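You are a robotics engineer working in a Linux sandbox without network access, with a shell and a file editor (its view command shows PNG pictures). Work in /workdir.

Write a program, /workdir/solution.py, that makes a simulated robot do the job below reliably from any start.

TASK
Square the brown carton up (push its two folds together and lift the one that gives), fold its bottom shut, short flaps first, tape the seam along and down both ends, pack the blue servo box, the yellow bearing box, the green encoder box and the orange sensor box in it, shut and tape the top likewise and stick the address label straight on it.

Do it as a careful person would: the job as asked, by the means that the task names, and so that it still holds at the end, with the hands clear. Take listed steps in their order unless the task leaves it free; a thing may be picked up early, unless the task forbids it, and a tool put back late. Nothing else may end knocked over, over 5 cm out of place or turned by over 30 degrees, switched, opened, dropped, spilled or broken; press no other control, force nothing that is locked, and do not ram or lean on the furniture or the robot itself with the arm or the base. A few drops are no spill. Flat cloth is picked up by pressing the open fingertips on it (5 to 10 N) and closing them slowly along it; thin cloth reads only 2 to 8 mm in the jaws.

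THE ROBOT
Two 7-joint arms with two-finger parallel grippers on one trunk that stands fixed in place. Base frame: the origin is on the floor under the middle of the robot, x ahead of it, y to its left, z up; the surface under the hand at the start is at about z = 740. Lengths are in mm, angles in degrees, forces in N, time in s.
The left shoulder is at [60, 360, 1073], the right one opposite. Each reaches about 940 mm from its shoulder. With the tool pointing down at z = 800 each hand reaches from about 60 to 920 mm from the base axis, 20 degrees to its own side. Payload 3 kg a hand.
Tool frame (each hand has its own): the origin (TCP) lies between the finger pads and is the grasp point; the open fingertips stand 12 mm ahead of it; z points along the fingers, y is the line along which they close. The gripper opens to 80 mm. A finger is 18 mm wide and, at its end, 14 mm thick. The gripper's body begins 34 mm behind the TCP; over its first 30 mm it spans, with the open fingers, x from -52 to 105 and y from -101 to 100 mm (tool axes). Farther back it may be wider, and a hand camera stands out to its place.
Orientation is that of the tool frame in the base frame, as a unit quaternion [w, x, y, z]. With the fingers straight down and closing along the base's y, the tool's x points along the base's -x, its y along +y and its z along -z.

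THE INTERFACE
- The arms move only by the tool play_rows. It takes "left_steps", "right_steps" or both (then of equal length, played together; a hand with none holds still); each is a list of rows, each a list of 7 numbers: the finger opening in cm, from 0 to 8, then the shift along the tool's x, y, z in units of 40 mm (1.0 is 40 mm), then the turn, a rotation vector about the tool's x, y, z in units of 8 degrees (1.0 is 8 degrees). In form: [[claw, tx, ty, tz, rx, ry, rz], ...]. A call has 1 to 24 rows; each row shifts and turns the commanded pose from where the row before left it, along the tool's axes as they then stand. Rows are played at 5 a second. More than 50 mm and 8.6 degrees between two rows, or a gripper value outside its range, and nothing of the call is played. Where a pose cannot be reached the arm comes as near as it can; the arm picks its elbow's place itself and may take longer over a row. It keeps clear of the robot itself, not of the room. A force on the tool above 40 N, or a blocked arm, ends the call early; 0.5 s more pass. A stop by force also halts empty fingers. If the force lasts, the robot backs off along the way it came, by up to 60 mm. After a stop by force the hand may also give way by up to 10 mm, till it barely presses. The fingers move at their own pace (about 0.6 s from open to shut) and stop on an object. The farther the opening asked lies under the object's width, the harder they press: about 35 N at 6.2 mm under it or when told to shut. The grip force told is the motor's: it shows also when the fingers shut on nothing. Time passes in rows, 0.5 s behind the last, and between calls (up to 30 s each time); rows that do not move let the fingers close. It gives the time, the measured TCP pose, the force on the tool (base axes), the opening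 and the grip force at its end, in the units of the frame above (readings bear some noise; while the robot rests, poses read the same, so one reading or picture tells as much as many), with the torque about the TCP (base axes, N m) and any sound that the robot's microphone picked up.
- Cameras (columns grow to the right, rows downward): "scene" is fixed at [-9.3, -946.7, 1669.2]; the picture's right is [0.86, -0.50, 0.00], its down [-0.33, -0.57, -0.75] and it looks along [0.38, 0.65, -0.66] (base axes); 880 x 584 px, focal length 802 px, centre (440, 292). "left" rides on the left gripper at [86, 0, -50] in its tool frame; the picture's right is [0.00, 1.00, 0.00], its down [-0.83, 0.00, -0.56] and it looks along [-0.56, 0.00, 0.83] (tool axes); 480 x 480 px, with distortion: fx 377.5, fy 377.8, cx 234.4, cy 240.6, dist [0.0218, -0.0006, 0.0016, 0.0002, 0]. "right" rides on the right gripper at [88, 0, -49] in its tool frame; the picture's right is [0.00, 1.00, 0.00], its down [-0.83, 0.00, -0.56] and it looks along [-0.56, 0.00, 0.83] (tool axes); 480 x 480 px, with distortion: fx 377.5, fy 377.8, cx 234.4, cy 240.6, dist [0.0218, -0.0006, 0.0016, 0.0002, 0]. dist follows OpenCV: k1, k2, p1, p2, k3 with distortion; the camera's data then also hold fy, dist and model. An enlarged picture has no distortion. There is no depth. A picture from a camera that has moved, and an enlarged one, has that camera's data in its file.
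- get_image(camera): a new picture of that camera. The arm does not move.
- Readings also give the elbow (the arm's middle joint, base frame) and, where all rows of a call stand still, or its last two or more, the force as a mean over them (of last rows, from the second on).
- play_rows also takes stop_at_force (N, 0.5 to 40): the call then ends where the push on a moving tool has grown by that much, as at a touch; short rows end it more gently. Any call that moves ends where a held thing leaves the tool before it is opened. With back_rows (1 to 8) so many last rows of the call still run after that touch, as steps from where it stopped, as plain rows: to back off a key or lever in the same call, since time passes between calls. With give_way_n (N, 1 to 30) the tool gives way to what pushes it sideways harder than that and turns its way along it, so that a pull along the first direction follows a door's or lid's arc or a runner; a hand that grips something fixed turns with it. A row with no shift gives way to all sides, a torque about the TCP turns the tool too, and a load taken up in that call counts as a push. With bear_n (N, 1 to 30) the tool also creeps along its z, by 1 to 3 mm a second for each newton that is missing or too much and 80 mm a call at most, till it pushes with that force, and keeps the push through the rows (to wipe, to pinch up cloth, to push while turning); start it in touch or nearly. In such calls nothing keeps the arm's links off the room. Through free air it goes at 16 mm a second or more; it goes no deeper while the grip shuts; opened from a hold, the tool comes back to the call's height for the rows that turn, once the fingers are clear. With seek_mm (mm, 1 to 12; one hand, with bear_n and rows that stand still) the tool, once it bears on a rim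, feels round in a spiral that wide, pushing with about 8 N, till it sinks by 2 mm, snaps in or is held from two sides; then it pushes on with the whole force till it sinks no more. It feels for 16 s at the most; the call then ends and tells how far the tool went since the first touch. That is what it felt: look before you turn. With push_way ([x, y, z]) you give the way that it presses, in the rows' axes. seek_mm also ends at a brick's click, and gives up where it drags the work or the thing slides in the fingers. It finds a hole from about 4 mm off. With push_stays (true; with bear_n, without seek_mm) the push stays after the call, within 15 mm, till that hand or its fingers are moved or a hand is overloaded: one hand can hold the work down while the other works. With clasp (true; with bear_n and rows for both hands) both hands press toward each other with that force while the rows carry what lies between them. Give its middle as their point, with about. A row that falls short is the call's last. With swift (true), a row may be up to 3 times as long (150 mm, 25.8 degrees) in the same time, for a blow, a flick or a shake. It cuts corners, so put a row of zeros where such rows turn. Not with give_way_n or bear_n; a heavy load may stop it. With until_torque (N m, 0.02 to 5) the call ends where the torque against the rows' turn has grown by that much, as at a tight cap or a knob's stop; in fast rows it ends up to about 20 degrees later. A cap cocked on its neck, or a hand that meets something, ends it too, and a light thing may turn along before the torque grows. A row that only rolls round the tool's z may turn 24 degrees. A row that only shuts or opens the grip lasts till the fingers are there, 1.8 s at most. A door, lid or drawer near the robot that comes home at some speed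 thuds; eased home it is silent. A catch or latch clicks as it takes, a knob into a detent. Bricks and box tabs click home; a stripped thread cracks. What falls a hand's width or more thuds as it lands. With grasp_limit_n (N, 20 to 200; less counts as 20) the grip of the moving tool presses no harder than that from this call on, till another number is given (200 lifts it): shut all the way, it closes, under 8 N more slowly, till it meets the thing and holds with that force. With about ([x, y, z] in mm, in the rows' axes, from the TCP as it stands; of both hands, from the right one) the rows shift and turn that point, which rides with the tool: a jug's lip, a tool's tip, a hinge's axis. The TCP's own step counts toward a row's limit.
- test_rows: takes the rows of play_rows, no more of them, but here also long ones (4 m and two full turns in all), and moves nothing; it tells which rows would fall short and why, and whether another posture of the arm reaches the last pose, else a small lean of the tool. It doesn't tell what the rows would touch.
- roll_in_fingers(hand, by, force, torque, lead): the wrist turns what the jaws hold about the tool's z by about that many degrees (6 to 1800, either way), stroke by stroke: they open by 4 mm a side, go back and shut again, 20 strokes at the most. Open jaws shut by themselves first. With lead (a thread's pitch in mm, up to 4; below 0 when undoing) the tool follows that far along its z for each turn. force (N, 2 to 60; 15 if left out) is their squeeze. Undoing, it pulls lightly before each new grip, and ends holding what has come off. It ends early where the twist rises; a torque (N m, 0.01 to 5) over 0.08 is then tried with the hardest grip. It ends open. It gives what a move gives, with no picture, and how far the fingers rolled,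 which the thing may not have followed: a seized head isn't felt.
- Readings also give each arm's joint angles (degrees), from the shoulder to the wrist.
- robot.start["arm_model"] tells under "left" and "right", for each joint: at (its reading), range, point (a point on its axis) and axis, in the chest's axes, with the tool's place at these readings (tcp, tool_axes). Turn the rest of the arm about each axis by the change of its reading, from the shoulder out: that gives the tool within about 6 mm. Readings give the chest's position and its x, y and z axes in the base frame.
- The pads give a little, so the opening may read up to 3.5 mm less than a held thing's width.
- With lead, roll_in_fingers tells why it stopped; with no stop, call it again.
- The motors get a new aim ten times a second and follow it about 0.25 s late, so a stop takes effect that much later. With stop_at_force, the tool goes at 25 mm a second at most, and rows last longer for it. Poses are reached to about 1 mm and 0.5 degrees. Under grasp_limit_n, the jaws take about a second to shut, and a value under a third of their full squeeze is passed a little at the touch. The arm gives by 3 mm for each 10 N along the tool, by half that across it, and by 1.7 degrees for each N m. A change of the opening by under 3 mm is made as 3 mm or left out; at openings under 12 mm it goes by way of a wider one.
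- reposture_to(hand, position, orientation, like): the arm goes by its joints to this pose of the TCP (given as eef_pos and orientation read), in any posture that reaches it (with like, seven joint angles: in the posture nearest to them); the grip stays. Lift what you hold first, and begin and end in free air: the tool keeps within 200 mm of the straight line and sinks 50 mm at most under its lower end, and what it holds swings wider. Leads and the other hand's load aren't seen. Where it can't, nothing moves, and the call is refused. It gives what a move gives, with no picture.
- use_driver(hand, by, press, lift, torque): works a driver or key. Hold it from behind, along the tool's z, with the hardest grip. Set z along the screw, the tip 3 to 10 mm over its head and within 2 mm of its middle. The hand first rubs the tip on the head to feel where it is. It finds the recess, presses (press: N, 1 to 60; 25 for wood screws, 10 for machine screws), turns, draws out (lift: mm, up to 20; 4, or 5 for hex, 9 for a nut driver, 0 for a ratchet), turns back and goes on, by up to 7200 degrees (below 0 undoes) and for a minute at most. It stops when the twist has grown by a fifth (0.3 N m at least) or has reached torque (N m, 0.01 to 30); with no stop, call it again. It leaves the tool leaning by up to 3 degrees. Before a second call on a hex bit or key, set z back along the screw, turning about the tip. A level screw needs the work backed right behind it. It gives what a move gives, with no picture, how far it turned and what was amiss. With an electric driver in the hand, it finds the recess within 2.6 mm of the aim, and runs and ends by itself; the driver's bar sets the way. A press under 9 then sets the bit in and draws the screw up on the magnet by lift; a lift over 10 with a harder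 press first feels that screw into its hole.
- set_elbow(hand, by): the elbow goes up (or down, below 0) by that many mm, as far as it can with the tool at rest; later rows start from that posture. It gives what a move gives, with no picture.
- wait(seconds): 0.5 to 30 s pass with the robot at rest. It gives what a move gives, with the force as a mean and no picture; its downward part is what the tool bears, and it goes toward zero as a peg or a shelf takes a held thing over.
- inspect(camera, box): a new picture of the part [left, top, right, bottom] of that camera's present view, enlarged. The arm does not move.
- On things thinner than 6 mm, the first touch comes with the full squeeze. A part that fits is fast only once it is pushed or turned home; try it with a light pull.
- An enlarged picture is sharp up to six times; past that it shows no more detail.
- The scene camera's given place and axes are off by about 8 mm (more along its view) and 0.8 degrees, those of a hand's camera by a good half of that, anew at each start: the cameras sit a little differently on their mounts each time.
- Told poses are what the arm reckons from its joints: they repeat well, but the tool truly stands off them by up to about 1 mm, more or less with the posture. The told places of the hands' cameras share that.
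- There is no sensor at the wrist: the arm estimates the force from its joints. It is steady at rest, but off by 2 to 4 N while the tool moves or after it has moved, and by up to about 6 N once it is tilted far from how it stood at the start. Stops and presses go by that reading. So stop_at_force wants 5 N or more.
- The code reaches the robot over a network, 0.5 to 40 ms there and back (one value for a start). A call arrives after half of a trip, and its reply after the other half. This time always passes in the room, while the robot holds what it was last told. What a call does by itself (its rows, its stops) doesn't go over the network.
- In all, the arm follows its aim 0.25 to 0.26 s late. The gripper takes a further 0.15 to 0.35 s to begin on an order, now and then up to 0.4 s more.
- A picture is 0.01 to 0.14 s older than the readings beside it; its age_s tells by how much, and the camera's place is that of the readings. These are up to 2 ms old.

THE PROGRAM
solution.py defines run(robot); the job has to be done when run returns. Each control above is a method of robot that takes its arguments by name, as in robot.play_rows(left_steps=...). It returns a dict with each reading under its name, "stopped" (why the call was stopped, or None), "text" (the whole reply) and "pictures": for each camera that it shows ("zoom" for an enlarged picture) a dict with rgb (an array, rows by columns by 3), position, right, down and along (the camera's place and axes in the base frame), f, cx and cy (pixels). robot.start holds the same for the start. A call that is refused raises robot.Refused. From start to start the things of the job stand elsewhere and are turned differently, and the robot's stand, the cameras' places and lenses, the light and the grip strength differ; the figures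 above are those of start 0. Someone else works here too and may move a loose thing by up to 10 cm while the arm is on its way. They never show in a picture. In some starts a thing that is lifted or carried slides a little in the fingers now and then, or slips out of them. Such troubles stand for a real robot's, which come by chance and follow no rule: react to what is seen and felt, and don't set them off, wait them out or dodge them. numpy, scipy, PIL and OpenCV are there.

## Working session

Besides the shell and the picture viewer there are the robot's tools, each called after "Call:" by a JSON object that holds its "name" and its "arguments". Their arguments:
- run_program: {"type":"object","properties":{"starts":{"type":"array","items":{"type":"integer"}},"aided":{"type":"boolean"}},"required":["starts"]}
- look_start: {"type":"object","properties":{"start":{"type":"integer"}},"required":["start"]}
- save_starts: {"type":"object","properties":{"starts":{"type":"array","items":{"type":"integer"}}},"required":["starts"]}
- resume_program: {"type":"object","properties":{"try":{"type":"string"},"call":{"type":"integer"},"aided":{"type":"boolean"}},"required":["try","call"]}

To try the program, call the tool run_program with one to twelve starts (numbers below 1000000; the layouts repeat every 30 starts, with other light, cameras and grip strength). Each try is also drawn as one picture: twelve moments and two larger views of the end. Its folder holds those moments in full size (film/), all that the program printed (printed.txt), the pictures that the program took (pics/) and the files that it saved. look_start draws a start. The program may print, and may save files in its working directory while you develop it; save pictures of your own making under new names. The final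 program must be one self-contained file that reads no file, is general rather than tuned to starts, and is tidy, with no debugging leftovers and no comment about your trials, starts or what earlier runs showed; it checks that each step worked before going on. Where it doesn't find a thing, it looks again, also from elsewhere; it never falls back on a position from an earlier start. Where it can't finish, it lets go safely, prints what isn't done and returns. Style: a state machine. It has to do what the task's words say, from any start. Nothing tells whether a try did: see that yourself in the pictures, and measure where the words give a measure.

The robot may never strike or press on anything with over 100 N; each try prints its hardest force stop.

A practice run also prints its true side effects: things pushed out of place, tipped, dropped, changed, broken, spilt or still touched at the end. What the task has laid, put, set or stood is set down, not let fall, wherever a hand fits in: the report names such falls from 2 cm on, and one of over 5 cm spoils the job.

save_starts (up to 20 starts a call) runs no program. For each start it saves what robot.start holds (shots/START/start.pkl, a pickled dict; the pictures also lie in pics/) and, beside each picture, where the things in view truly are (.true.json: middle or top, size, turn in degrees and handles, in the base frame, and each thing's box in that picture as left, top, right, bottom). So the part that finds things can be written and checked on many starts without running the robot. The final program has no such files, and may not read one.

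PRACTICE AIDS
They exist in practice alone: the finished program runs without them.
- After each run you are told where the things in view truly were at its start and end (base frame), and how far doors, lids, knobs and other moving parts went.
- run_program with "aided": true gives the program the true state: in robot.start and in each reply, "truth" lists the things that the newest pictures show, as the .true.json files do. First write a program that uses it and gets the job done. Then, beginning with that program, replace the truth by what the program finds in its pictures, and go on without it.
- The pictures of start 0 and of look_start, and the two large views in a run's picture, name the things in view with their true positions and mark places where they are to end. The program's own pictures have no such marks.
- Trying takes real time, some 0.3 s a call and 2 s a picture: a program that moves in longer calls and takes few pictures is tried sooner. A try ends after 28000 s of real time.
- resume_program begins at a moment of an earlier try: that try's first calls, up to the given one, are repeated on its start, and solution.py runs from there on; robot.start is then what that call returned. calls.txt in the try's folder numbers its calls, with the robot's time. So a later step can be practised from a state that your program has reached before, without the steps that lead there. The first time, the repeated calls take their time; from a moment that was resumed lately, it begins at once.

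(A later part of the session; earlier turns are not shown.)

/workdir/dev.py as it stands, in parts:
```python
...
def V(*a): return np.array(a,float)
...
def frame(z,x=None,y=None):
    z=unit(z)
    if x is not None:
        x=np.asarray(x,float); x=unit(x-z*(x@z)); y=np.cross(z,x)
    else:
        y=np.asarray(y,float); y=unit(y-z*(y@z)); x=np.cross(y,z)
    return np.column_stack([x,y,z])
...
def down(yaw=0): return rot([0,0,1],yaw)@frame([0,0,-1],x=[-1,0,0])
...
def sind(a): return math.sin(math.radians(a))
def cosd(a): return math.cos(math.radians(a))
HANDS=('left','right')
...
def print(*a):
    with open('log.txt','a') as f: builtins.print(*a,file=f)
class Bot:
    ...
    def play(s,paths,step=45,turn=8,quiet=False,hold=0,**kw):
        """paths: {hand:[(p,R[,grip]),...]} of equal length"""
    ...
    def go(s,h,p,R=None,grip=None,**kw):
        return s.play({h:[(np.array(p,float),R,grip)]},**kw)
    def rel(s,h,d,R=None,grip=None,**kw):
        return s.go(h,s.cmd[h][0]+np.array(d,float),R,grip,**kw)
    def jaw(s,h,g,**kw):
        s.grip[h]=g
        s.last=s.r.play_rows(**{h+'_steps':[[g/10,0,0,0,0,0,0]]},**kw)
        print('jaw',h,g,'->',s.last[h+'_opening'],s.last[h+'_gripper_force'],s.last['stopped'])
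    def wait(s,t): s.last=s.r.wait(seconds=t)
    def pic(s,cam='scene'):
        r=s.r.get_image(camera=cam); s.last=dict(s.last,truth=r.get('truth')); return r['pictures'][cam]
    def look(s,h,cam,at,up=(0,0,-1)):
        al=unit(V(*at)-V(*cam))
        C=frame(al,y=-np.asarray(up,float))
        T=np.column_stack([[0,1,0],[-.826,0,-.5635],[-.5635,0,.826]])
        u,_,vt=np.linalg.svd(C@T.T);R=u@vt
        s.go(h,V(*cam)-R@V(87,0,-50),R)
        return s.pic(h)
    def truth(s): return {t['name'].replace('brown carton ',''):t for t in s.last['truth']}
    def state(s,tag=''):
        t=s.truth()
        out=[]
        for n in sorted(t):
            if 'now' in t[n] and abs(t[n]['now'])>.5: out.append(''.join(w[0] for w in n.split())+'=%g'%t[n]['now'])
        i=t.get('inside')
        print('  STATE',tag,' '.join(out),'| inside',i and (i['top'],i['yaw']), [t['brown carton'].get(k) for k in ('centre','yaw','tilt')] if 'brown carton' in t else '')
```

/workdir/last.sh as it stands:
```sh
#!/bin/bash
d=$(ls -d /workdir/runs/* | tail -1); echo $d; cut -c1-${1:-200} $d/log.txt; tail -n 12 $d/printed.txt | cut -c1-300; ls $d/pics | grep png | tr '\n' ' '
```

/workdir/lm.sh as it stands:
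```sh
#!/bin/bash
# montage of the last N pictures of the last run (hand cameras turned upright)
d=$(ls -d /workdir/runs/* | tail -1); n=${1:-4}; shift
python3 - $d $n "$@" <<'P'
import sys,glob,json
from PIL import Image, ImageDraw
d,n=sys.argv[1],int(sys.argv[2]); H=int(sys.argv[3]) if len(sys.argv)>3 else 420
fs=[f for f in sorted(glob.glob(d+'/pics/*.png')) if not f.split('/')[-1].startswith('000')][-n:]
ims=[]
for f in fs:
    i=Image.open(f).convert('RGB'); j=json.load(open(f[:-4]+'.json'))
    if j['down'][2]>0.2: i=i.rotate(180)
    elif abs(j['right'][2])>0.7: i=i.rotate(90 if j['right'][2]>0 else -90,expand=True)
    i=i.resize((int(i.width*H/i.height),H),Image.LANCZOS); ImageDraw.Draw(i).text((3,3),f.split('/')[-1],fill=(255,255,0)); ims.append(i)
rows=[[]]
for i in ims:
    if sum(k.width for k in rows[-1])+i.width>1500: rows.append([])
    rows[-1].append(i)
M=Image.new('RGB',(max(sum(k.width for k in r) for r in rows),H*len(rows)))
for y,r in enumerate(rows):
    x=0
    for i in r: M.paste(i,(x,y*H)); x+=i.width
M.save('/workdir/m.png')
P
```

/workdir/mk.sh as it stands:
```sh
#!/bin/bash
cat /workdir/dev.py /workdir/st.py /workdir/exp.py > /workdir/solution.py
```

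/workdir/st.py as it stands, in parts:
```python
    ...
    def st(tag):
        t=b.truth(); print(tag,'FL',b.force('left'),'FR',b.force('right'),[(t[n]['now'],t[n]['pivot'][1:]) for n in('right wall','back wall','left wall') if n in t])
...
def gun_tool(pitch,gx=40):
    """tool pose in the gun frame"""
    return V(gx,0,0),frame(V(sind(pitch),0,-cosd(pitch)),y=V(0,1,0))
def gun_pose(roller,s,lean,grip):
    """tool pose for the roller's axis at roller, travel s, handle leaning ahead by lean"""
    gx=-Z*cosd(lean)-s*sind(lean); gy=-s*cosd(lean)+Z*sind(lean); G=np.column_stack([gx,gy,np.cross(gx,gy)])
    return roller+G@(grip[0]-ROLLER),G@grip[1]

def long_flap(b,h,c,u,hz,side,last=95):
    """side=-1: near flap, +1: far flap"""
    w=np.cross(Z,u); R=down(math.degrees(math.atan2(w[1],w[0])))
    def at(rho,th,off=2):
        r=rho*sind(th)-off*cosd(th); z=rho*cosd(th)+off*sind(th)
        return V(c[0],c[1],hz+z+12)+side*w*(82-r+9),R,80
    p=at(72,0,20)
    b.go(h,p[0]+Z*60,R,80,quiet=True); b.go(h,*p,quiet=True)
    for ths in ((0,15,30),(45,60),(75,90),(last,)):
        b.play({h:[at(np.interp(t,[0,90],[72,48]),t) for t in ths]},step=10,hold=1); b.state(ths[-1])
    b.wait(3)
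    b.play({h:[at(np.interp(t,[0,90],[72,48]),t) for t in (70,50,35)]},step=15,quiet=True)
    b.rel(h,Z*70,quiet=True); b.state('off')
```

```bash
cd /workdir
python3 - <<'E'
s=open('/workdir/st.py').read()
s=s[:s.index('def long_flap(')]
s+='''
def heading(v): return math.degrees(math.atan2(v[1],v[0]))
def dirv(a): return V(cosd(a),sind(a),0)
def steer(b,c,a,c2,a2,top):
    """pinch the long flap that lies in direction a from the centre, slide the carton"""
    def at(c,a,dz=0,g=None): return V(c[0],c[1],top-14+dz)+82*dirv(a),down(a+90),g
    b.go('right',*at(c,a,60,50),quiet=True); b.go('right',*at(c,a,0,50),step=20); b.jaw('right',0,grasp_limit_n=25)
    b.play({'right':[at(c+(c2-c)*f,a+(a2-a)*f) for f in np.linspace(0,1,8)]},step=12,turn=4,hold=1); b.state('steered')
    b.jaw('right',50,grasp_limit_n=200); b.rel('right',Z*70,quiet=True); b.state('free')
def long_flaps(b,c,a,hz,last=92,hold=5):
    w=dirv(a)
    def at(h,rho,th,off=2):
        n=w if h=='left' else -w
        R=frame(n*cosd(35)-Z*sind(35),x=Z)
        r=rho*sind(th)-off*cosd(th); z=rho*cosd(th)+off*sind(th)
        return V(c[0],c[1],hz+z)-n*(82-r)-R@V(9 if th<55 else -9,0,12),R,70
    def run(pts,**kw): b.play({h:[at(h,*p) for p in pts] for h in HANDS},**kw)
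    run([(130,0,70)],quiet=True); run([(60,0,20)],quiet=True)
    for ths in ((0,15,30),(45,60),(75,90),(last,)):
        run([(np.interp(t,[0,90],[60,45]),t) for t in ths],step=10,hold=1); b.state(ths[-1])
    b.wait(hold)
    run([(50,70),(55,45),(60,20,10)],step=15,quiet=True); b.state('off')
    run([(130,0,90)],quiet=True)
'''
open('/workdir/st.py','w').write(s)
E
cat > exp.py <<'E'
def run(robot):
    b=Bot(robot)
    b.go('left',[440,120,1050],quiet=True); b.pic()
    steer(b,V(440,-217),1,V(470,-190),-65,1003)
    long_flaps(b,V(470,-190),-65,922,last=100)
    b.pic(); b.state()
E
./mk.sh
```

```text
(no output)
```

Call:
{"name": "resume_program", "arguments": {"try": "runs/024_start0", "call": 61, "aided": true}}

```text
start 0: the program ran to its end; ended at 148 s after 18 calls; force stops 0; side effects: none; picture: runs/026_start0/film.png
truly, at the start (base frame, mm): blue servo box middle [451.0, 172.0, 769.0], turned -107.0 degrees; brown carton inside top [358.0, -162.0, 823.0], turned -86.0 degrees; yellow bearing box middle [423.0, 81.0, 763.0], turned -107.0 degrees; green encoder box middle [368.0, 197.0, 766.0], turned -107.0 degrees; orange sensor box middle [341.0, 106.0, 767.0], turned -107.0 degrees; address label middle [556.0, 138.0, 815.0], turned -76.0 degrees; label feeder middle [600.0, 149.0, 777.0], turned -76.0 degrees; picking board middle [391.0, 143.0, 744.0], turned -107.0 degrees; brown carton back top flap middle [506.0, -312.0, 751.0], turned to 0.0 degrees (shut 90.0, open 0.0); brown carton right top flap middle [504.0, -342.0, 745.0], turned to -0.0 degrees (shut 90.0, open 0.0); brown carton back wall middle [415.0, -318.0, 751.0], turned to 178.0 degrees (shut 90.0, open 0.0); brown carton right wall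 middle [417.0, -349.0, 745.0], turned to 2.0 degrees (shut 90.0, open 0.0); carton leaflet middle [782.0, -169.0, 873.0], turned -86.0 degrees; red tape gun middle [435.0, -515.0, 769.0], turned -2.0 degrees; brown carton front top flap middle [494.0, -152.0, 742.0], turned to 0.0 degrees (shut 90.0, open 0.0); brown carton left top flap middle [488.0, -122.0, 748.0], turned to 0.0 degrees (shut 90.0, open 0.0)
truly, at the end (base frame, mm): brown carton middle [437.0, -117.0, 871.0], turned -155.0 degrees; blue servo box middle [451.0, 172.0, 769.0], turned -107.0 degrees; yellow bearing box middle [423.0, 81.0, 763.0], turned -107.0 degrees; green encoder box middle [368.0, 197.0, 766.0], turned -107.0 degrees; orange sensor box middle [341.0, 106.0, 767.0], turned -107.0 degrees; address label middle [556.0, 138.0, 815.0], turned -76.0 degrees; brown carton back bottom flap middle [491.0, -236.0, 947.0], turned to 52.1 degrees (shut 90.0, open 0.0); brown carton front bottom flap middle [450.0, -146.0, 947.0], turned to 52.1 degrees (shut 90.0, open 0.0); brown carton back wall middle [505.0, -265.0, 871.0], turned to 90.1 degrees (shut 90.0, open 0.0); brown carton left bottom flap middle [535.0, -161.0, 920.0], turned to 87.3 degrees (shut 90.0, open 0.0); brown carton right bottom flap middle [406.0, -221.0, 920.0], turned to 87.3 degrees (shut 90.0, open 0.0); brown carton left wall middle [572.0, -144.0, 871.0], turned to 89.9 degrees (shut 90.0, open 0.0); brown carton right wall middle [369.0, -238.0, 871.0], turned to 89.9 degrees (shut 90.0, open 0.0); brown carton back top flap middle [505.0, -265.0, 780.0], turned to 1.2 degrees (shut 90.0, open 0.0); brown carton front top flap middle [437.0, -118.0, 780.0], turned to 1.4 degrees (shut 90.0, open 0.0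); brown carton left top flap middle [572.0, -144.0, 784.0], turned to -0.0 degrees (shut 90.0, open 0.0)
truly, parts that move: brown carton back top flap turns from 90 (shut) to 0 (open) degrees: 0 at the start, 0 to 1.2 on the way, 1.2 at the end; brown carton right top flap turns from 90 (shut) to 0 (open) degrees: -0 at the start, -0 to -0 on the way, 0 at the end; brown carton back wall turns from 90 (shut) to 0 (open) degrees: 178 at the start, 90.1 to 178 on the way, 90.1 at the end; brown carton right wall turns from 90 (shut) to 0 (open) degrees: 2 at the start, 2 to 89.9 on the way, 89.9 at the end; brown carton front top flap turns from 90 (shut) to 0 (open) degrees: 0 at the start, 0 to 1.4 on the way, 1.4 at the end; brown carton left top flap turns from 90 (shut) to 0 (open) degrees: 0 at the start, 0 to 0 on the way, -0 at the end; brown carton right bottom flap turns from 90 (shut) to 0 (open) degrees: 84.7 at the start, 84.6 to 90.1 on the way, 87.3 at the end; brown carton left bottom flap turns from 90 (shut) to 0 (open) degrees: 84 at the start, 83.9 to 90.1 on the way, 87.3 at the end
```

```bash
cd /workdir; ./last.sh 220 | grep -v "{"; tail -3 $(ls -d runs/* | tail -1)/calls.txt; ./lm.sh 1 480
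```

```text
/workdir/runs/026_start0
117.8 r [ 522.  -215.6  989. ] err [ 0.4  0.1 -0.3] 0.0 F [-0.9  1.4 -0.2] op 50.0 q [ 29  -5 -11 137  -1  48 -73]
jaw right 0 -> 3.4 21.6 None
125.9 r [ 504.7 -264.3  989. ] err [0.7 0.1 0.1] 0.1 F [ 0.5  0.9 -0.7] op 3.4 q [ 22  -9 -10 142  -2  47 -11]
  STATE steered bw=90.2 lbf=83.9 lw=89.8 rbf=84.6 rw=89.8 | inside ([470.0, -190.0, 916.0], -155.0) [[436.0, -116.0, 871.0], -155.0, 90]
jaw right 50 -> 50.3 0.0 None
  STATE free bw=90.2 lbf=83.9 lw=89.8 rbf=84.6 rw=89.8 | inside ([470.0, -190.0, 916.0], -155.0) [[436.0, -116.0, 871.0], -155.0, 90]
134.9 l [ 439.9 -125.4  970.1] err [-1.4  1.8  1. ] 0.2 F [-2.4  5.4  3.9] op 70.0 q [-13  44  74 137  31 -33 114]
134.9 r [ 500.1 -254.6  970.1] err [ 2.5 -2.6  1.1] 0.3 F [ 1.5 -6.5  3.3] op 70.3 q [ 13   9 -18 128  48  83  35]
  STATE 30 bbf=26.8 bw=90.1 fbf=26.6 lbf=84.1 lw=89.9 rbf=84.6 rw=89.9 | inside ([470.0, -190.0, 916.0], -155.0) [[436.0, -116.0, 871.0], -155.0, 90]
136.5 l [ 451.2 -149.8  963. ] err [-1.3  1.5  0.5] 0.6 F [-1.   6.6  3. ] op 70.0 q [ -7  45  70 132  33 -32 111]
136.5 r [ 488.8 -230.2  963. ] err [ 1.9 -2.6  0.7] 0.6 F [ 0.  -8.6  3.5] op 70.3 q [ 14   8 -16 132  50  80  36]
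  STATE 60 bbf=58.5 bw=90.1 fbf=57.1 lbf=87.8 lw=89.9 rbf=87.8 rw=89.9 | inside ([471.0, -192.0, 916.0], -155.0) [[437.0, -117.0, 871.0], -155.0, 90]
138.0 l [ 452.4 -152.2  938.3] err [-0.8 -0.6  2.3] 0.2 F [ 1.3 -1.8  6.6] op 70.0 q [ -3  46  64 131  25 -33 118]
138.0 r [ 487.6 -227.8  938.3] err [0.7 0.5 1.8] 0.1 F [-2.   0.4  6.5] op 70.3 q [ 15  10 -16 132  51  78  34]
  STATE 90 bbf=87.7 bw=90.1 fbf=87 ftf=1.3 lbf=89.6 lw=89.9 rbf=89.6 rw=89.9 | inside ([470.0, -191.0, 916.0], -155.0) [[436.0, -116.0, 871.0], -155.0, 90]
138.9 l [ 452.2 -151.9  930.4] err [-0.2 -0.8  7.3] 0.8 F [ 0.9 -1.3 15.3] op 70.0 q [ -4  47  64 131  24 -33 118]
138.9 r [ 487.8 -228.1  930.4] err [ 1.9 -0.   7.2] 0.1 F [-1.7  0.3 21. ] op 70.3 q [ 15  11 -16 132  52  78  33]
  STATE 100 bbf=90.3 bw=90.1 fbf=90.3 ftf=1.3 lbf=90.1 lw=89.9 rbf=90.1 rw=89.9 | inside ([470.0, -191.0, 916.0], -155.0) [[436.0, -116.0, 871.0], -155.0, 90]
  STATE off bbf=52.1 bw=90.1 fbf=52.1 ftf=1.4 lbf=87.3 lw=89.9 rbf=87.3 rw=89.9 | inside ([471.0, -191.0, 916.0], -155.0) [[437.0, -117.0, 871.0], -155.0, 90]
  STATE  bbf=52.1 btf=1.2 bw=90.1 fbf=52.1 ftf=1.4 lbf=87.3 lw=89.9 rbf=87.3 rw=89.9 | inside None [[437.0, -117.0, 871.0], -155.0, 90]
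083_scene.png 085_scene.png 105_scene.png 
77 146.4 s play_rows
78 148.3 s play_rows
79 148.3 s get_image
```

```bash
cd /workdir
cat >> st.py <<'E'
def take_gun(b,gx=40):
    g=b.truth()['red tape gun']; H=V(*g['handles'][0]); yaw=g['yaw']; p=H+gx*dirv(yaw)
    b.go('right',p+Z*200,down(yaw),60,quiet=True); b.go('right',p+Z*40,quiet=True); b.go('right',p,step=15); b.jaw('right',0,grasp_limit_n=200)
    b.rel('right',Z*300,step=30,quiet=True)
def hold_flaps(b,c,s,top,along=85,press=4,g=50):
    R=frame(-Z,x=s); p=V(c[0],c[1],top+12)+s*along
    b.go('left',p+Z*100,R,g,quiet=True); b.go('left',p+Z*50,quiet=True); b.go('left',p-Z*press,step=10,hold=2); b.state('held')
E
cat > exp.py <<'E'
def run(robot):
    b=Bot(robot)
    c=V(470.5,-191,924); s=dirv(-155)
    b.go('left',[440,120,1100],down(0),quiet=True); b.go('right',[500,-450,1100],down(0),quiet=True); b.pic('right')
    take_gun(b); g=gun_tool(0)
    b.go('right',*gun_pose(c-s*160+Z*60-Y*120,s,0,g))
    hold_flaps(b,c,s,924)
    b.go('right',*gun_pose(c-s*150+Z*30,s,0,g),quiet=True)
    b.go('right',*gun_pose(c-s*145-Z*50,s,0,g),hold=2); b.pic('left'); b.pic()
    for d in (132,128,125,122):
        b.go('right',*gun_pose(c-s*d-Z*50,s,0,g),step=4,hold=2); b.state(d)
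    b.pic('left')
    print([k for k in b.truth()])
E
./mk.sh
```

```text
(no output)
```

Call:
{"name": "resume_program", "arguments": {"try": "runs/026_start0", "call": 79, "aided": true}}

```text
start 0: the program ran to its end; ended at 182 s after 21 calls; force stops 0; side effects: sp carton back bottom is still touched; sp carton front bottom is still touched; sp gun is still touched; picture: runs/027_start0/film.png
truly, at the start (base frame, mm): blue servo box middle [451.0, 172.0, 769.0], turned -107.0 degrees; brown carton inside top [358.0, -162.0, 823.0], turned -86.0 degrees; yellow bearing box middle [423.0, 81.0, 763.0], turned -107.0 degrees; green encoder box middle [368.0, 197.0, 766.0], turned -107.0 degrees; orange sensor box middle [341.0, 106.0, 767.0], turned -107.0 degrees; address label middle [556.0, 138.0, 815.0], turned -76.0 degrees; label feeder middle [600.0, 149.0, 777.0], turned -76.0 degrees; picking board middle [391.0, 143.0, 744.0], turned -107.0 degrees; brown carton back top flap middle [506.0, -312.0, 751.0], turned to 0.0 degrees (shut 90.0, open 0.0); brown carton right top flap middle [504.0, -342.0, 745.0], turned to -0.0 degrees (shut 90.0, open 0.0); brown carton back wall middle [415.0, -318.0, 751.0], turned to 178.0 degrees (shut 90.0, open 0.0); brown carton right wall middle [417.0, -349.0, 745.0], turned to 2.0 degrees (shut 90.0, open 0.0); carton leaflet middle [782.0, -169.0, 873.0], turned -86.0 degrees; red tape gun middle [435.0, -515.0, 769.0], turned -2.0 degrees; brown carton front top flap middle [494.0, -152.0, 742.0], turned to 0.0 degrees (shut 90.0, open 0.0); brown carton left top flap middle [488.0, -122.0, 748.0], turned to 0.0 degrees (shut 90.0, open 0.0)
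truly, at the end (base frame, mm): blue servo box middle [451.0, 172.0, 769.0], turned -107.0 degrees; brown carton inside top [471.0, -191.0, 916.0], turned -155.0 degrees; yellow bearing box middle [423.0, 81.0, 763.0], turned -107.0 degrees; orange sensor box middle [341.0, 106.0, 767.0], turned -107.0 degrees; address label middle [556.0, 138.0, 815.0], turned -76.0 degrees; brown carton right bottom flap middle [406.0, -221.0, 918.0], turned to 89.7 degrees (shut 90.0, open 0.0); brown carton right wall middle [369.0, -238.0, 871.0], turned to 89.9 degrees (shut 90.0, open 0.0); red tape gun middle [631.0, -116.0, 1008.0], turned 101.0 degrees; brown carton front bottom flap middle [454.0, -154.0, 922.0], turned to 90.0 degrees (shut 90.0, open 0.0); brown carton back bottom flap middle [488.0, -229.0, 922.0], turned to 89.8 degrees (shut 90.0, open 0.0); brown carton back wall middle [505.0, -266.0, 871.0], turned to 90.1 degrees (shut 90.0, open 0.0); brown carton right top flap middle [369.0, -238.0, 784.0], turned to 0.0 degrees (shut 90.0, open 0.0); brown carton left bottom flap middle [535.0, -162.0, 918.0], turned to 89.7 degrees (shut 90.0, open 0.0); brown carton left wall middle [572.0, -145.0, 871.0], turned to 89.9 degrees (shut 90.0, open 0.0); brown carton back top flap middle [505.0, -265.0, 780.0], turned to 1.4 degrees (shut 90.0, open 0.0); carton leaflet middle [782.0, -169.0, 873.0], turned -86.0 degrees
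truly, parts that move: brown carton back top flap turns from 90 (shut) to 0 (open) degrees: 0 at the start, 0 to 1.7 on the way, 1.4 at the end; brown carton right top flap turns from 90 (shut) to 0 (open) degrees: -0 at the start, -0 to -0 on the way, 0 at the end; brown carton back wall turns from 90 (shut) to 0 (open) degrees: 178 at the start, 90.1 to 178 on the way, 90.1 at the end; brown carton right wall turns from 90 (shut) to 0 (open) degrees: 2 at the start, 2 to 89.9 on the way, 89.9 at the end; brown carton front top flap turns from 90 (shut) to 0 (open) degrees: 0 at the start, 0 to 1.4 on the way, 1.3 at the end; brown carton left top flap turns from 90 (shut) to 0 (open) degrees: 0 at the start, 0 to 0 on the way, -0 at the end; brown carton right bottom flap turns from 90 (shut) to 0 (open) degrees: 84.7 at the start, 84.6 to 90.1 on the way, 89.7 at the end; brown carton left bottom flap turns from 90 (shut) to 0 (open) degrees: 84 at the start, 83.9 to 90.1 on the way, 89.7 at the end
```

```bash
cd /workdir; ./last.sh 220 | grep -v "{"; tail -3 $(ls -d runs/* | tail -1)/calls.txt; ./lm.sh 3 420
```

```text
/workdir/runs/027_start0
159.8 r [ 371.6 -541.6  769. ] err [ 0.5  0.2 -0.2] 0.3 F [-0.1  1.7  1. ] op 60.2 q [ -9  17 -12 158  38   6 -51]
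jaw right 0 -> 21.8 35.0 None
166.9 r [ 649.  -227.7 1171. ] err [ 0.5 -0.9  1.1] 0.5 F [-4.7 -2.5 -2.9] op 21.8 q [  4  31 -16  84  80 125  59]
174.6 l [ 393.5 -226.9  932. ] err [-1.5  0.3  4.4] 0.4 F [ 1.7 -1.6  9.1] op 49.4 q [ 19  42  51  95 -37  60 106]
  STATE held bbf=89.4 btf=1.3 bw=90.1 fbf=89.6 ftf=1.4 lbf=89.7 rbf=89.7 rw=89.9 | inside None [[437.0, -117.0, 871.0], -155.0, 90]
177.1 r [ 635.4 -114.1 1061. ] err [ 0.5 -0.2  0.4] 0.2 F [-3.  -1.9 -2.2] op 21.8 q [ 14  36 -15  92  82 113  49]
178.9 r [ 623.7 -119.6 1061. ] err [ 0.7 -0.1  0.8] 0.2 F [-1.9 -4.  -2.3] op 21.8 q [ 15  34 -15  96  81 113  48]
  STATE 132 bbf=89.8 btf=1.4 bw=90.1 fbf=90 lw=89.9 rbf=89.7 rw=89.9 | inside ([471.0, -191.0, 916.0], -155.0) 
180.0 r [ 620.  -121.3 1061. ] err [ 0.3 -0.2  0.4] 0.2 F [-2. -3. -2.] op 21.8 q [ 15  33 -15  97  81 113  48]
  STATE 128 bbf=89.8 btf=1.4 bw=90.1 fbf=90 lw=89.9 rbf=89.7 rw=89.9 | inside ([471.0, -191.0, 916.0], -155.0) 
181.2 r [ 617.3 -122.5 1061. ] err [ 1.2 -0.3  0.9] 0.2 F [-2.2 -2.3 -1.9] op 21.8 q [ 15  33 -15  97  81 113  47]
  STATE 125 bbf=89.8 btf=1.4 bw=90.1 fbf=90 lw=89.9 rbf=89.7 rw=89.9 | inside ([471.0, -191.0, 916.0], -155.0) 
182.3 r [ 614.6 -123.8 1061. ] err [ 1.  -0.4  0.5] 0.2 F [-1.6 -3.3 -2.5] op 21.8 q [ 15  32 -16  98  80 113  47]
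  STATE 122 bbf=89.8 btf=1.4 bw=90.1 fbf=90 lw=89.9 rbf=89.7 rw=89.9 | inside ([471.0, -191.0, 916.0], -155.0) 
['blue servo box', 'inside', 'yellow bearing box', 'orange sensor box', 'right bottom flap', 'right wall', 'red tape gun', 'front bottom flap', 'back bottom flap', 'back wall', 'right top flap', 'left wall', 'back top fl
106_scene.png 109_right.png 124_left.png 125_scene.png 130_left.png 
98 181.2 s play_rows
99 182.3 s play_rows
100 182.3 s get_image
```

View /workdir/m.png

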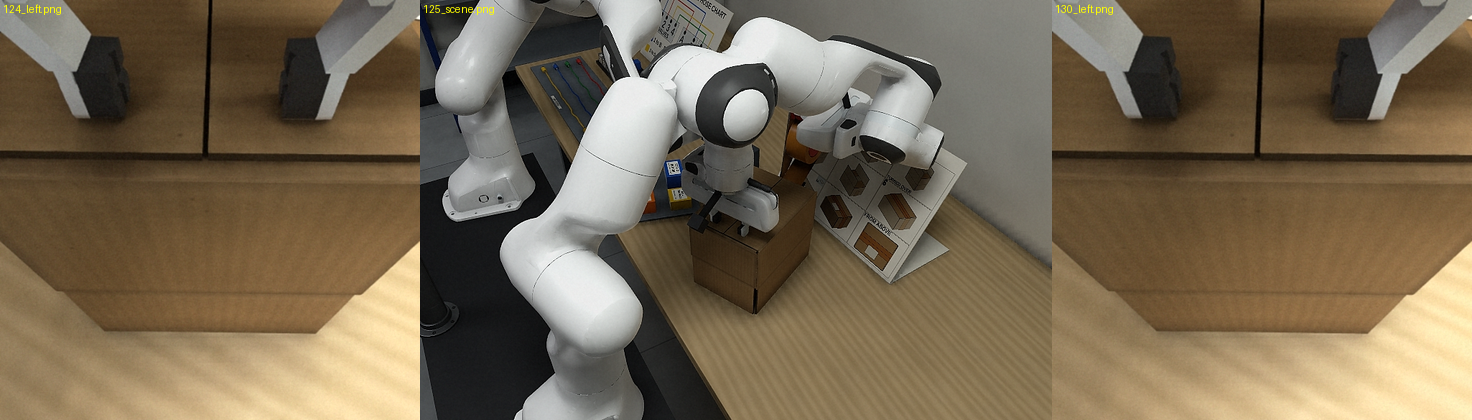

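```bash
cd /workdir; sed -i 's/^ROLLER=.*/ROLLER=V(231,-33,0)/' st.py; cat > exp.py <<'E'
def run(robot):
    b=Bot(robot)
    c=V(470.5,-191,924); s=dirv(-155); g=gun_tool(0)
    b.cmd['left']=(b.cmd['left'][0]-Z*4,b.cmd['left'][1]); b.grip['left']=50
    def go(a,z,lean=0,**kw): b.go('right',*gun_pose(c+s*a+Z*z,s,lean,g),step=6,hold=2,**kw)
    for d in (124,121,118): go(-d,-50)
    go(-119,-30); go(-119,-5)
    go(-118,4); go(-112,9); go(-100,10); go(-80,10); go(-60,10)
    b.state()
    b.rel('left',Z*30+s*30,quiet=True); b.state('left off')
    b.rel('left',Z*80+Y*100,quiet=True)
    b.look('left',c+V(-50,170,150),c-s*80)
    b.pic()
    print([k for k in b.truth()])
E
./mk.sh
```

```text
(no output)
```

Call:
{"name": "resume_program", "arguments": {"try": "runs/027_start0", "call": 100, "aided": true}}

```text
start 0: the program ran to its end; ended at 204 s after 15 calls; force stops 0; side effects: sp gun is still touched; picture: runs/028_start0/film.png
truly, at the start (base frame, mm): blue servo box middle [451.0, 172.0, 769.0], turned -107.0 degrees; brown carton inside top [358.0, -162.0, 823.0], turned -86.0 degrees; yellow bearing box middle [423.0, 81.0, 763.0], turned -107.0 degrees; green encoder box middle [368.0, 197.0, 766.0], turned -107.0 degrees; orange sensor box middle [341.0, 106.0, 767.0], turned -107.0 degrees; address label middle [556.0, 138.0, 815.0], turned -76.0 degrees; label feeder middle [600.0, 149.0, 777.0], turned -76.0 degrees; picking board middle [391.0, 143.0, 744.0], turned -107.0 degrees; brown carton back top flap middle [506.0, -312.0, 751.0], turned to 0.0 degrees (shut 90.0, open 0.0); brown carton right top flap middle [504.0, -342.0, 745.0], turned to -0.0 degrees (shut 90.0, open 0.0); brown carton back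 wall middle [415.0, -318.0, 751.0], turned to 178.0 degrees (shut 90.0, open 0.0); brown carton right wall middle [417.0, -349.0, 745.0], turned to 2.0 degrees (shut 90.0, open 0.0); carton leaflet middle [782.0, -169.0, 873.0], turned -86.0 degrees; red tape gun middle [435.0, -515.0, 769.0], turned -2.0 degrees; brown carton front top flap middle [494.0, -152.0, 742.0], turned to 0.0 degrees (shut 90.0, open 0.0); brown carton left top flap middle [488.0, -122.0, 748.0], turned to 0.0 degrees (shut 90.0, open 0.0)
truly, at the end (base frame, mm): brown carton middle [329.0, -168.0, 871.0], turned -155.0 degrees; blue servo box middle [451.0, 172.0, 769.0], turned -107.0 degrees; brown carton inside top [363.0, -242.0, 916.0], turned -155.0 degrees; yellow bearing box middle [423.0, 81.0, 763.0], turned -107.0 degrees; green encoder box middle [368.0, 197.0, 766.0], turned -107.0 degrees; orange sensor box middle [341.0, 106.0, 767.0], turned -107.0 degrees; address label middle [556.0, 138.0, 815.0], turned -76.0 degrees; red tape gun middle [570.0, -144.0, 1068.0], turned 139.0 degrees; brown carton left bottom flap middle [428.0, -212.0, 918.0], turned to 89.7 degrees (shut 90.0, open 0.0); brown carton left wall middle [465.0, -195.0, 871.0], turned to 89.9 degrees (shut 90.0, open 0.0); brown carton front bottom flap middle [346.0, -205.0, 922.0], turned to 90.0 degrees (shut 90.0, open 0.0); brown carton back bottom flap middle [380.0, -279.0, 922.0], turned to 89.9 degrees (shut 90.0, open 0.0); brown carton left top flap middle [465.0, -195.0, 784.0], turned to -0.0 degrees (shut 90.0, open 0.0); brown carton right bottom flap middle [298.0, -272.0, 918.0], turned to 89.7 degrees (shut 90.0, open 0.0); brown carton back wall middle [398.0, -316.0, 871.0], turned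 to 90.1 degrees (shut 90.0, open 0.0); brown carton right wall middle [262.0, -289.0, 871.0], turned to 89.9 degrees (shut 90.0, open 0.0)
truly, parts that move: brown carton back top flap turns from 90 (shut) to 0 (open) degrees: 0 at the start, 0 to 1.7 on the way, 1.3 at the end; brown carton right top flap turns from 90 (shut) to 0 (open) degrees: -0 at the start, -0 to -0 on the way, 0 at the end; brown carton back wall turns from 90 (shut) to 0 (open) degrees: 178 at the start, 90.1 to 178 on the way, 90.1 at the end; brown carton right wall turns from 90 (shut) to 0 (open) degrees: 2 at the start, 2 to 89.9 on the way, 89.9 at the end; brown carton front top flap turns from 90 (shut) to 0 (open) degrees: 0 at the start, 0 to 1.4 on the way, 1.3 at the end; brown carton left top flap turns from 90 (shut) to 0 (open) degrees: 0 at the start, 0 to 0 on the way, -0 at the end; brown carton back bottom flap turns from 90 (shut) to 0 (open) degrees: 52.1 at the start, 52.1 to 89.9 on the way, 89.9 at the end; brown carton front bottom flap turns from 90 (shut) to 0 (open) degrees: 52.1 at the start, 52.1 to 90.1 on the way, 90 at the end
```

```bash
cd /workdir; ./last.sh 220 | grep -v "{"; tail -3 $(ls -d runs/* | tail -1)/calls.txt; ./lm.sh 2 560
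```

```text
/workdir/runs/028_start0
183.5 r [ 612.8 -124.6 1065. ] err [0.6 0.  0.2] 0.4 F [-0.8 -1.5 -2.6] op 21.8 q [ 14  32 -15  98  80 113  47]
184.6 r [ 610.1 -125.9 1065. ] err [ 0.4 -0.1  0.7] 1.1 F [-0.6 -1.3 -3.2] op 21.8 q [ 14  31 -16  99  80 113  46]
185.7 r [ 607.4 -127.2 1065. ] err [1.1 0.4 0.3] 1.6 F [ 1.4 -0.9 -4.4] op 21.8 q [ 14  31 -16 100  80 113  45]
187.5 r [ 608.3 -126.8 1085. ] err [1.1 0.2 0.1] 1.2 F [-0.6 -2.  -2.3] op 21.8 q [ 14  29 -15  99  80 113  48]
189.4 r [ 608.3 -126.8 1110. ] err [ 0.7  0.3 -0.2] 1.2 F [ 0.5 -1.1 -2.4] op 21.8 q [ 14  27 -15  99  80 114  50]
190.7 r [ 607.4 -127.2 1119. ] err [ 1.1 -0.   1. ] 1.2 F [ 1.2 -1.8 -2.2] op 21.8 q [ 14  26 -15  99  81 114  51]
192.1 r [ 601.9 -129.7 1124. ] err [0.8 0.2 1.6] 1.0 F [-0.3 -0.9  1.5] op 21.8 q [ 14  25 -15 100  80 114  51]
193.6 r [ 591.  -134.8 1125. ] err [1.3 0.4 2.3] 2.0 F [ 3.8 -0.6  2.9] op 22.6 q [ 14  23 -15 103  80 114  50]
195.3 r [ 572.9 -143.2 1125. ] err [1.5 0.3 3.7] 2.4 F [2.8 0.  6.8] op 24.4 q [ 14  20 -16 107  78 114  48]
197.1 r [ 554.8 -151.7 1125. ] err [1.6 0.4 3.8] 2.8 F [4.6 1.3 3.6] op 26.4 q [ 14  17 -16 111  77 114  46]
  STATE  bbf=89.9 btf=1.3 bw=90.1 fbf=90.1 lbf=89.8 rbf=89.8 rw=89.9 | inside ([470.0, -191.0, 916.0], -155.0) [[436.0, -117.0, 871.0], -155.0, 90]
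  STATE left off bbf=89.9 btf=1.3 bw=90.1 fbf=90 lbf=89.7 lw=89.9 rbf=89.7 rw=89.9 | inside ([363.0, -242.0, 916.0], -155.0) [[329.0, -168.0, 871.0], -155.0, 90]
203.7 l [ 485.8  -93.5 1050.6] err [-0.3 -0.3  0.3] 0.4 F [ 1.5 -0.6  1.4] op 50.0 q [-26  29  80 116 -40  47  25]
['brown carton', 'blue servo box', 'inside', 'yellow bearing box', 'green encoder box', 'orange sensor box', 'address label', 'red tape gun', 'left bottom flap', 'left wall', 'front bottom flap', 'back bottom flap', 'lef
132_left.png 148_left.png 149_scene.png 
113 203.7 s play_rows
114 203.8 s get_image
115 203.8 s get_image
```

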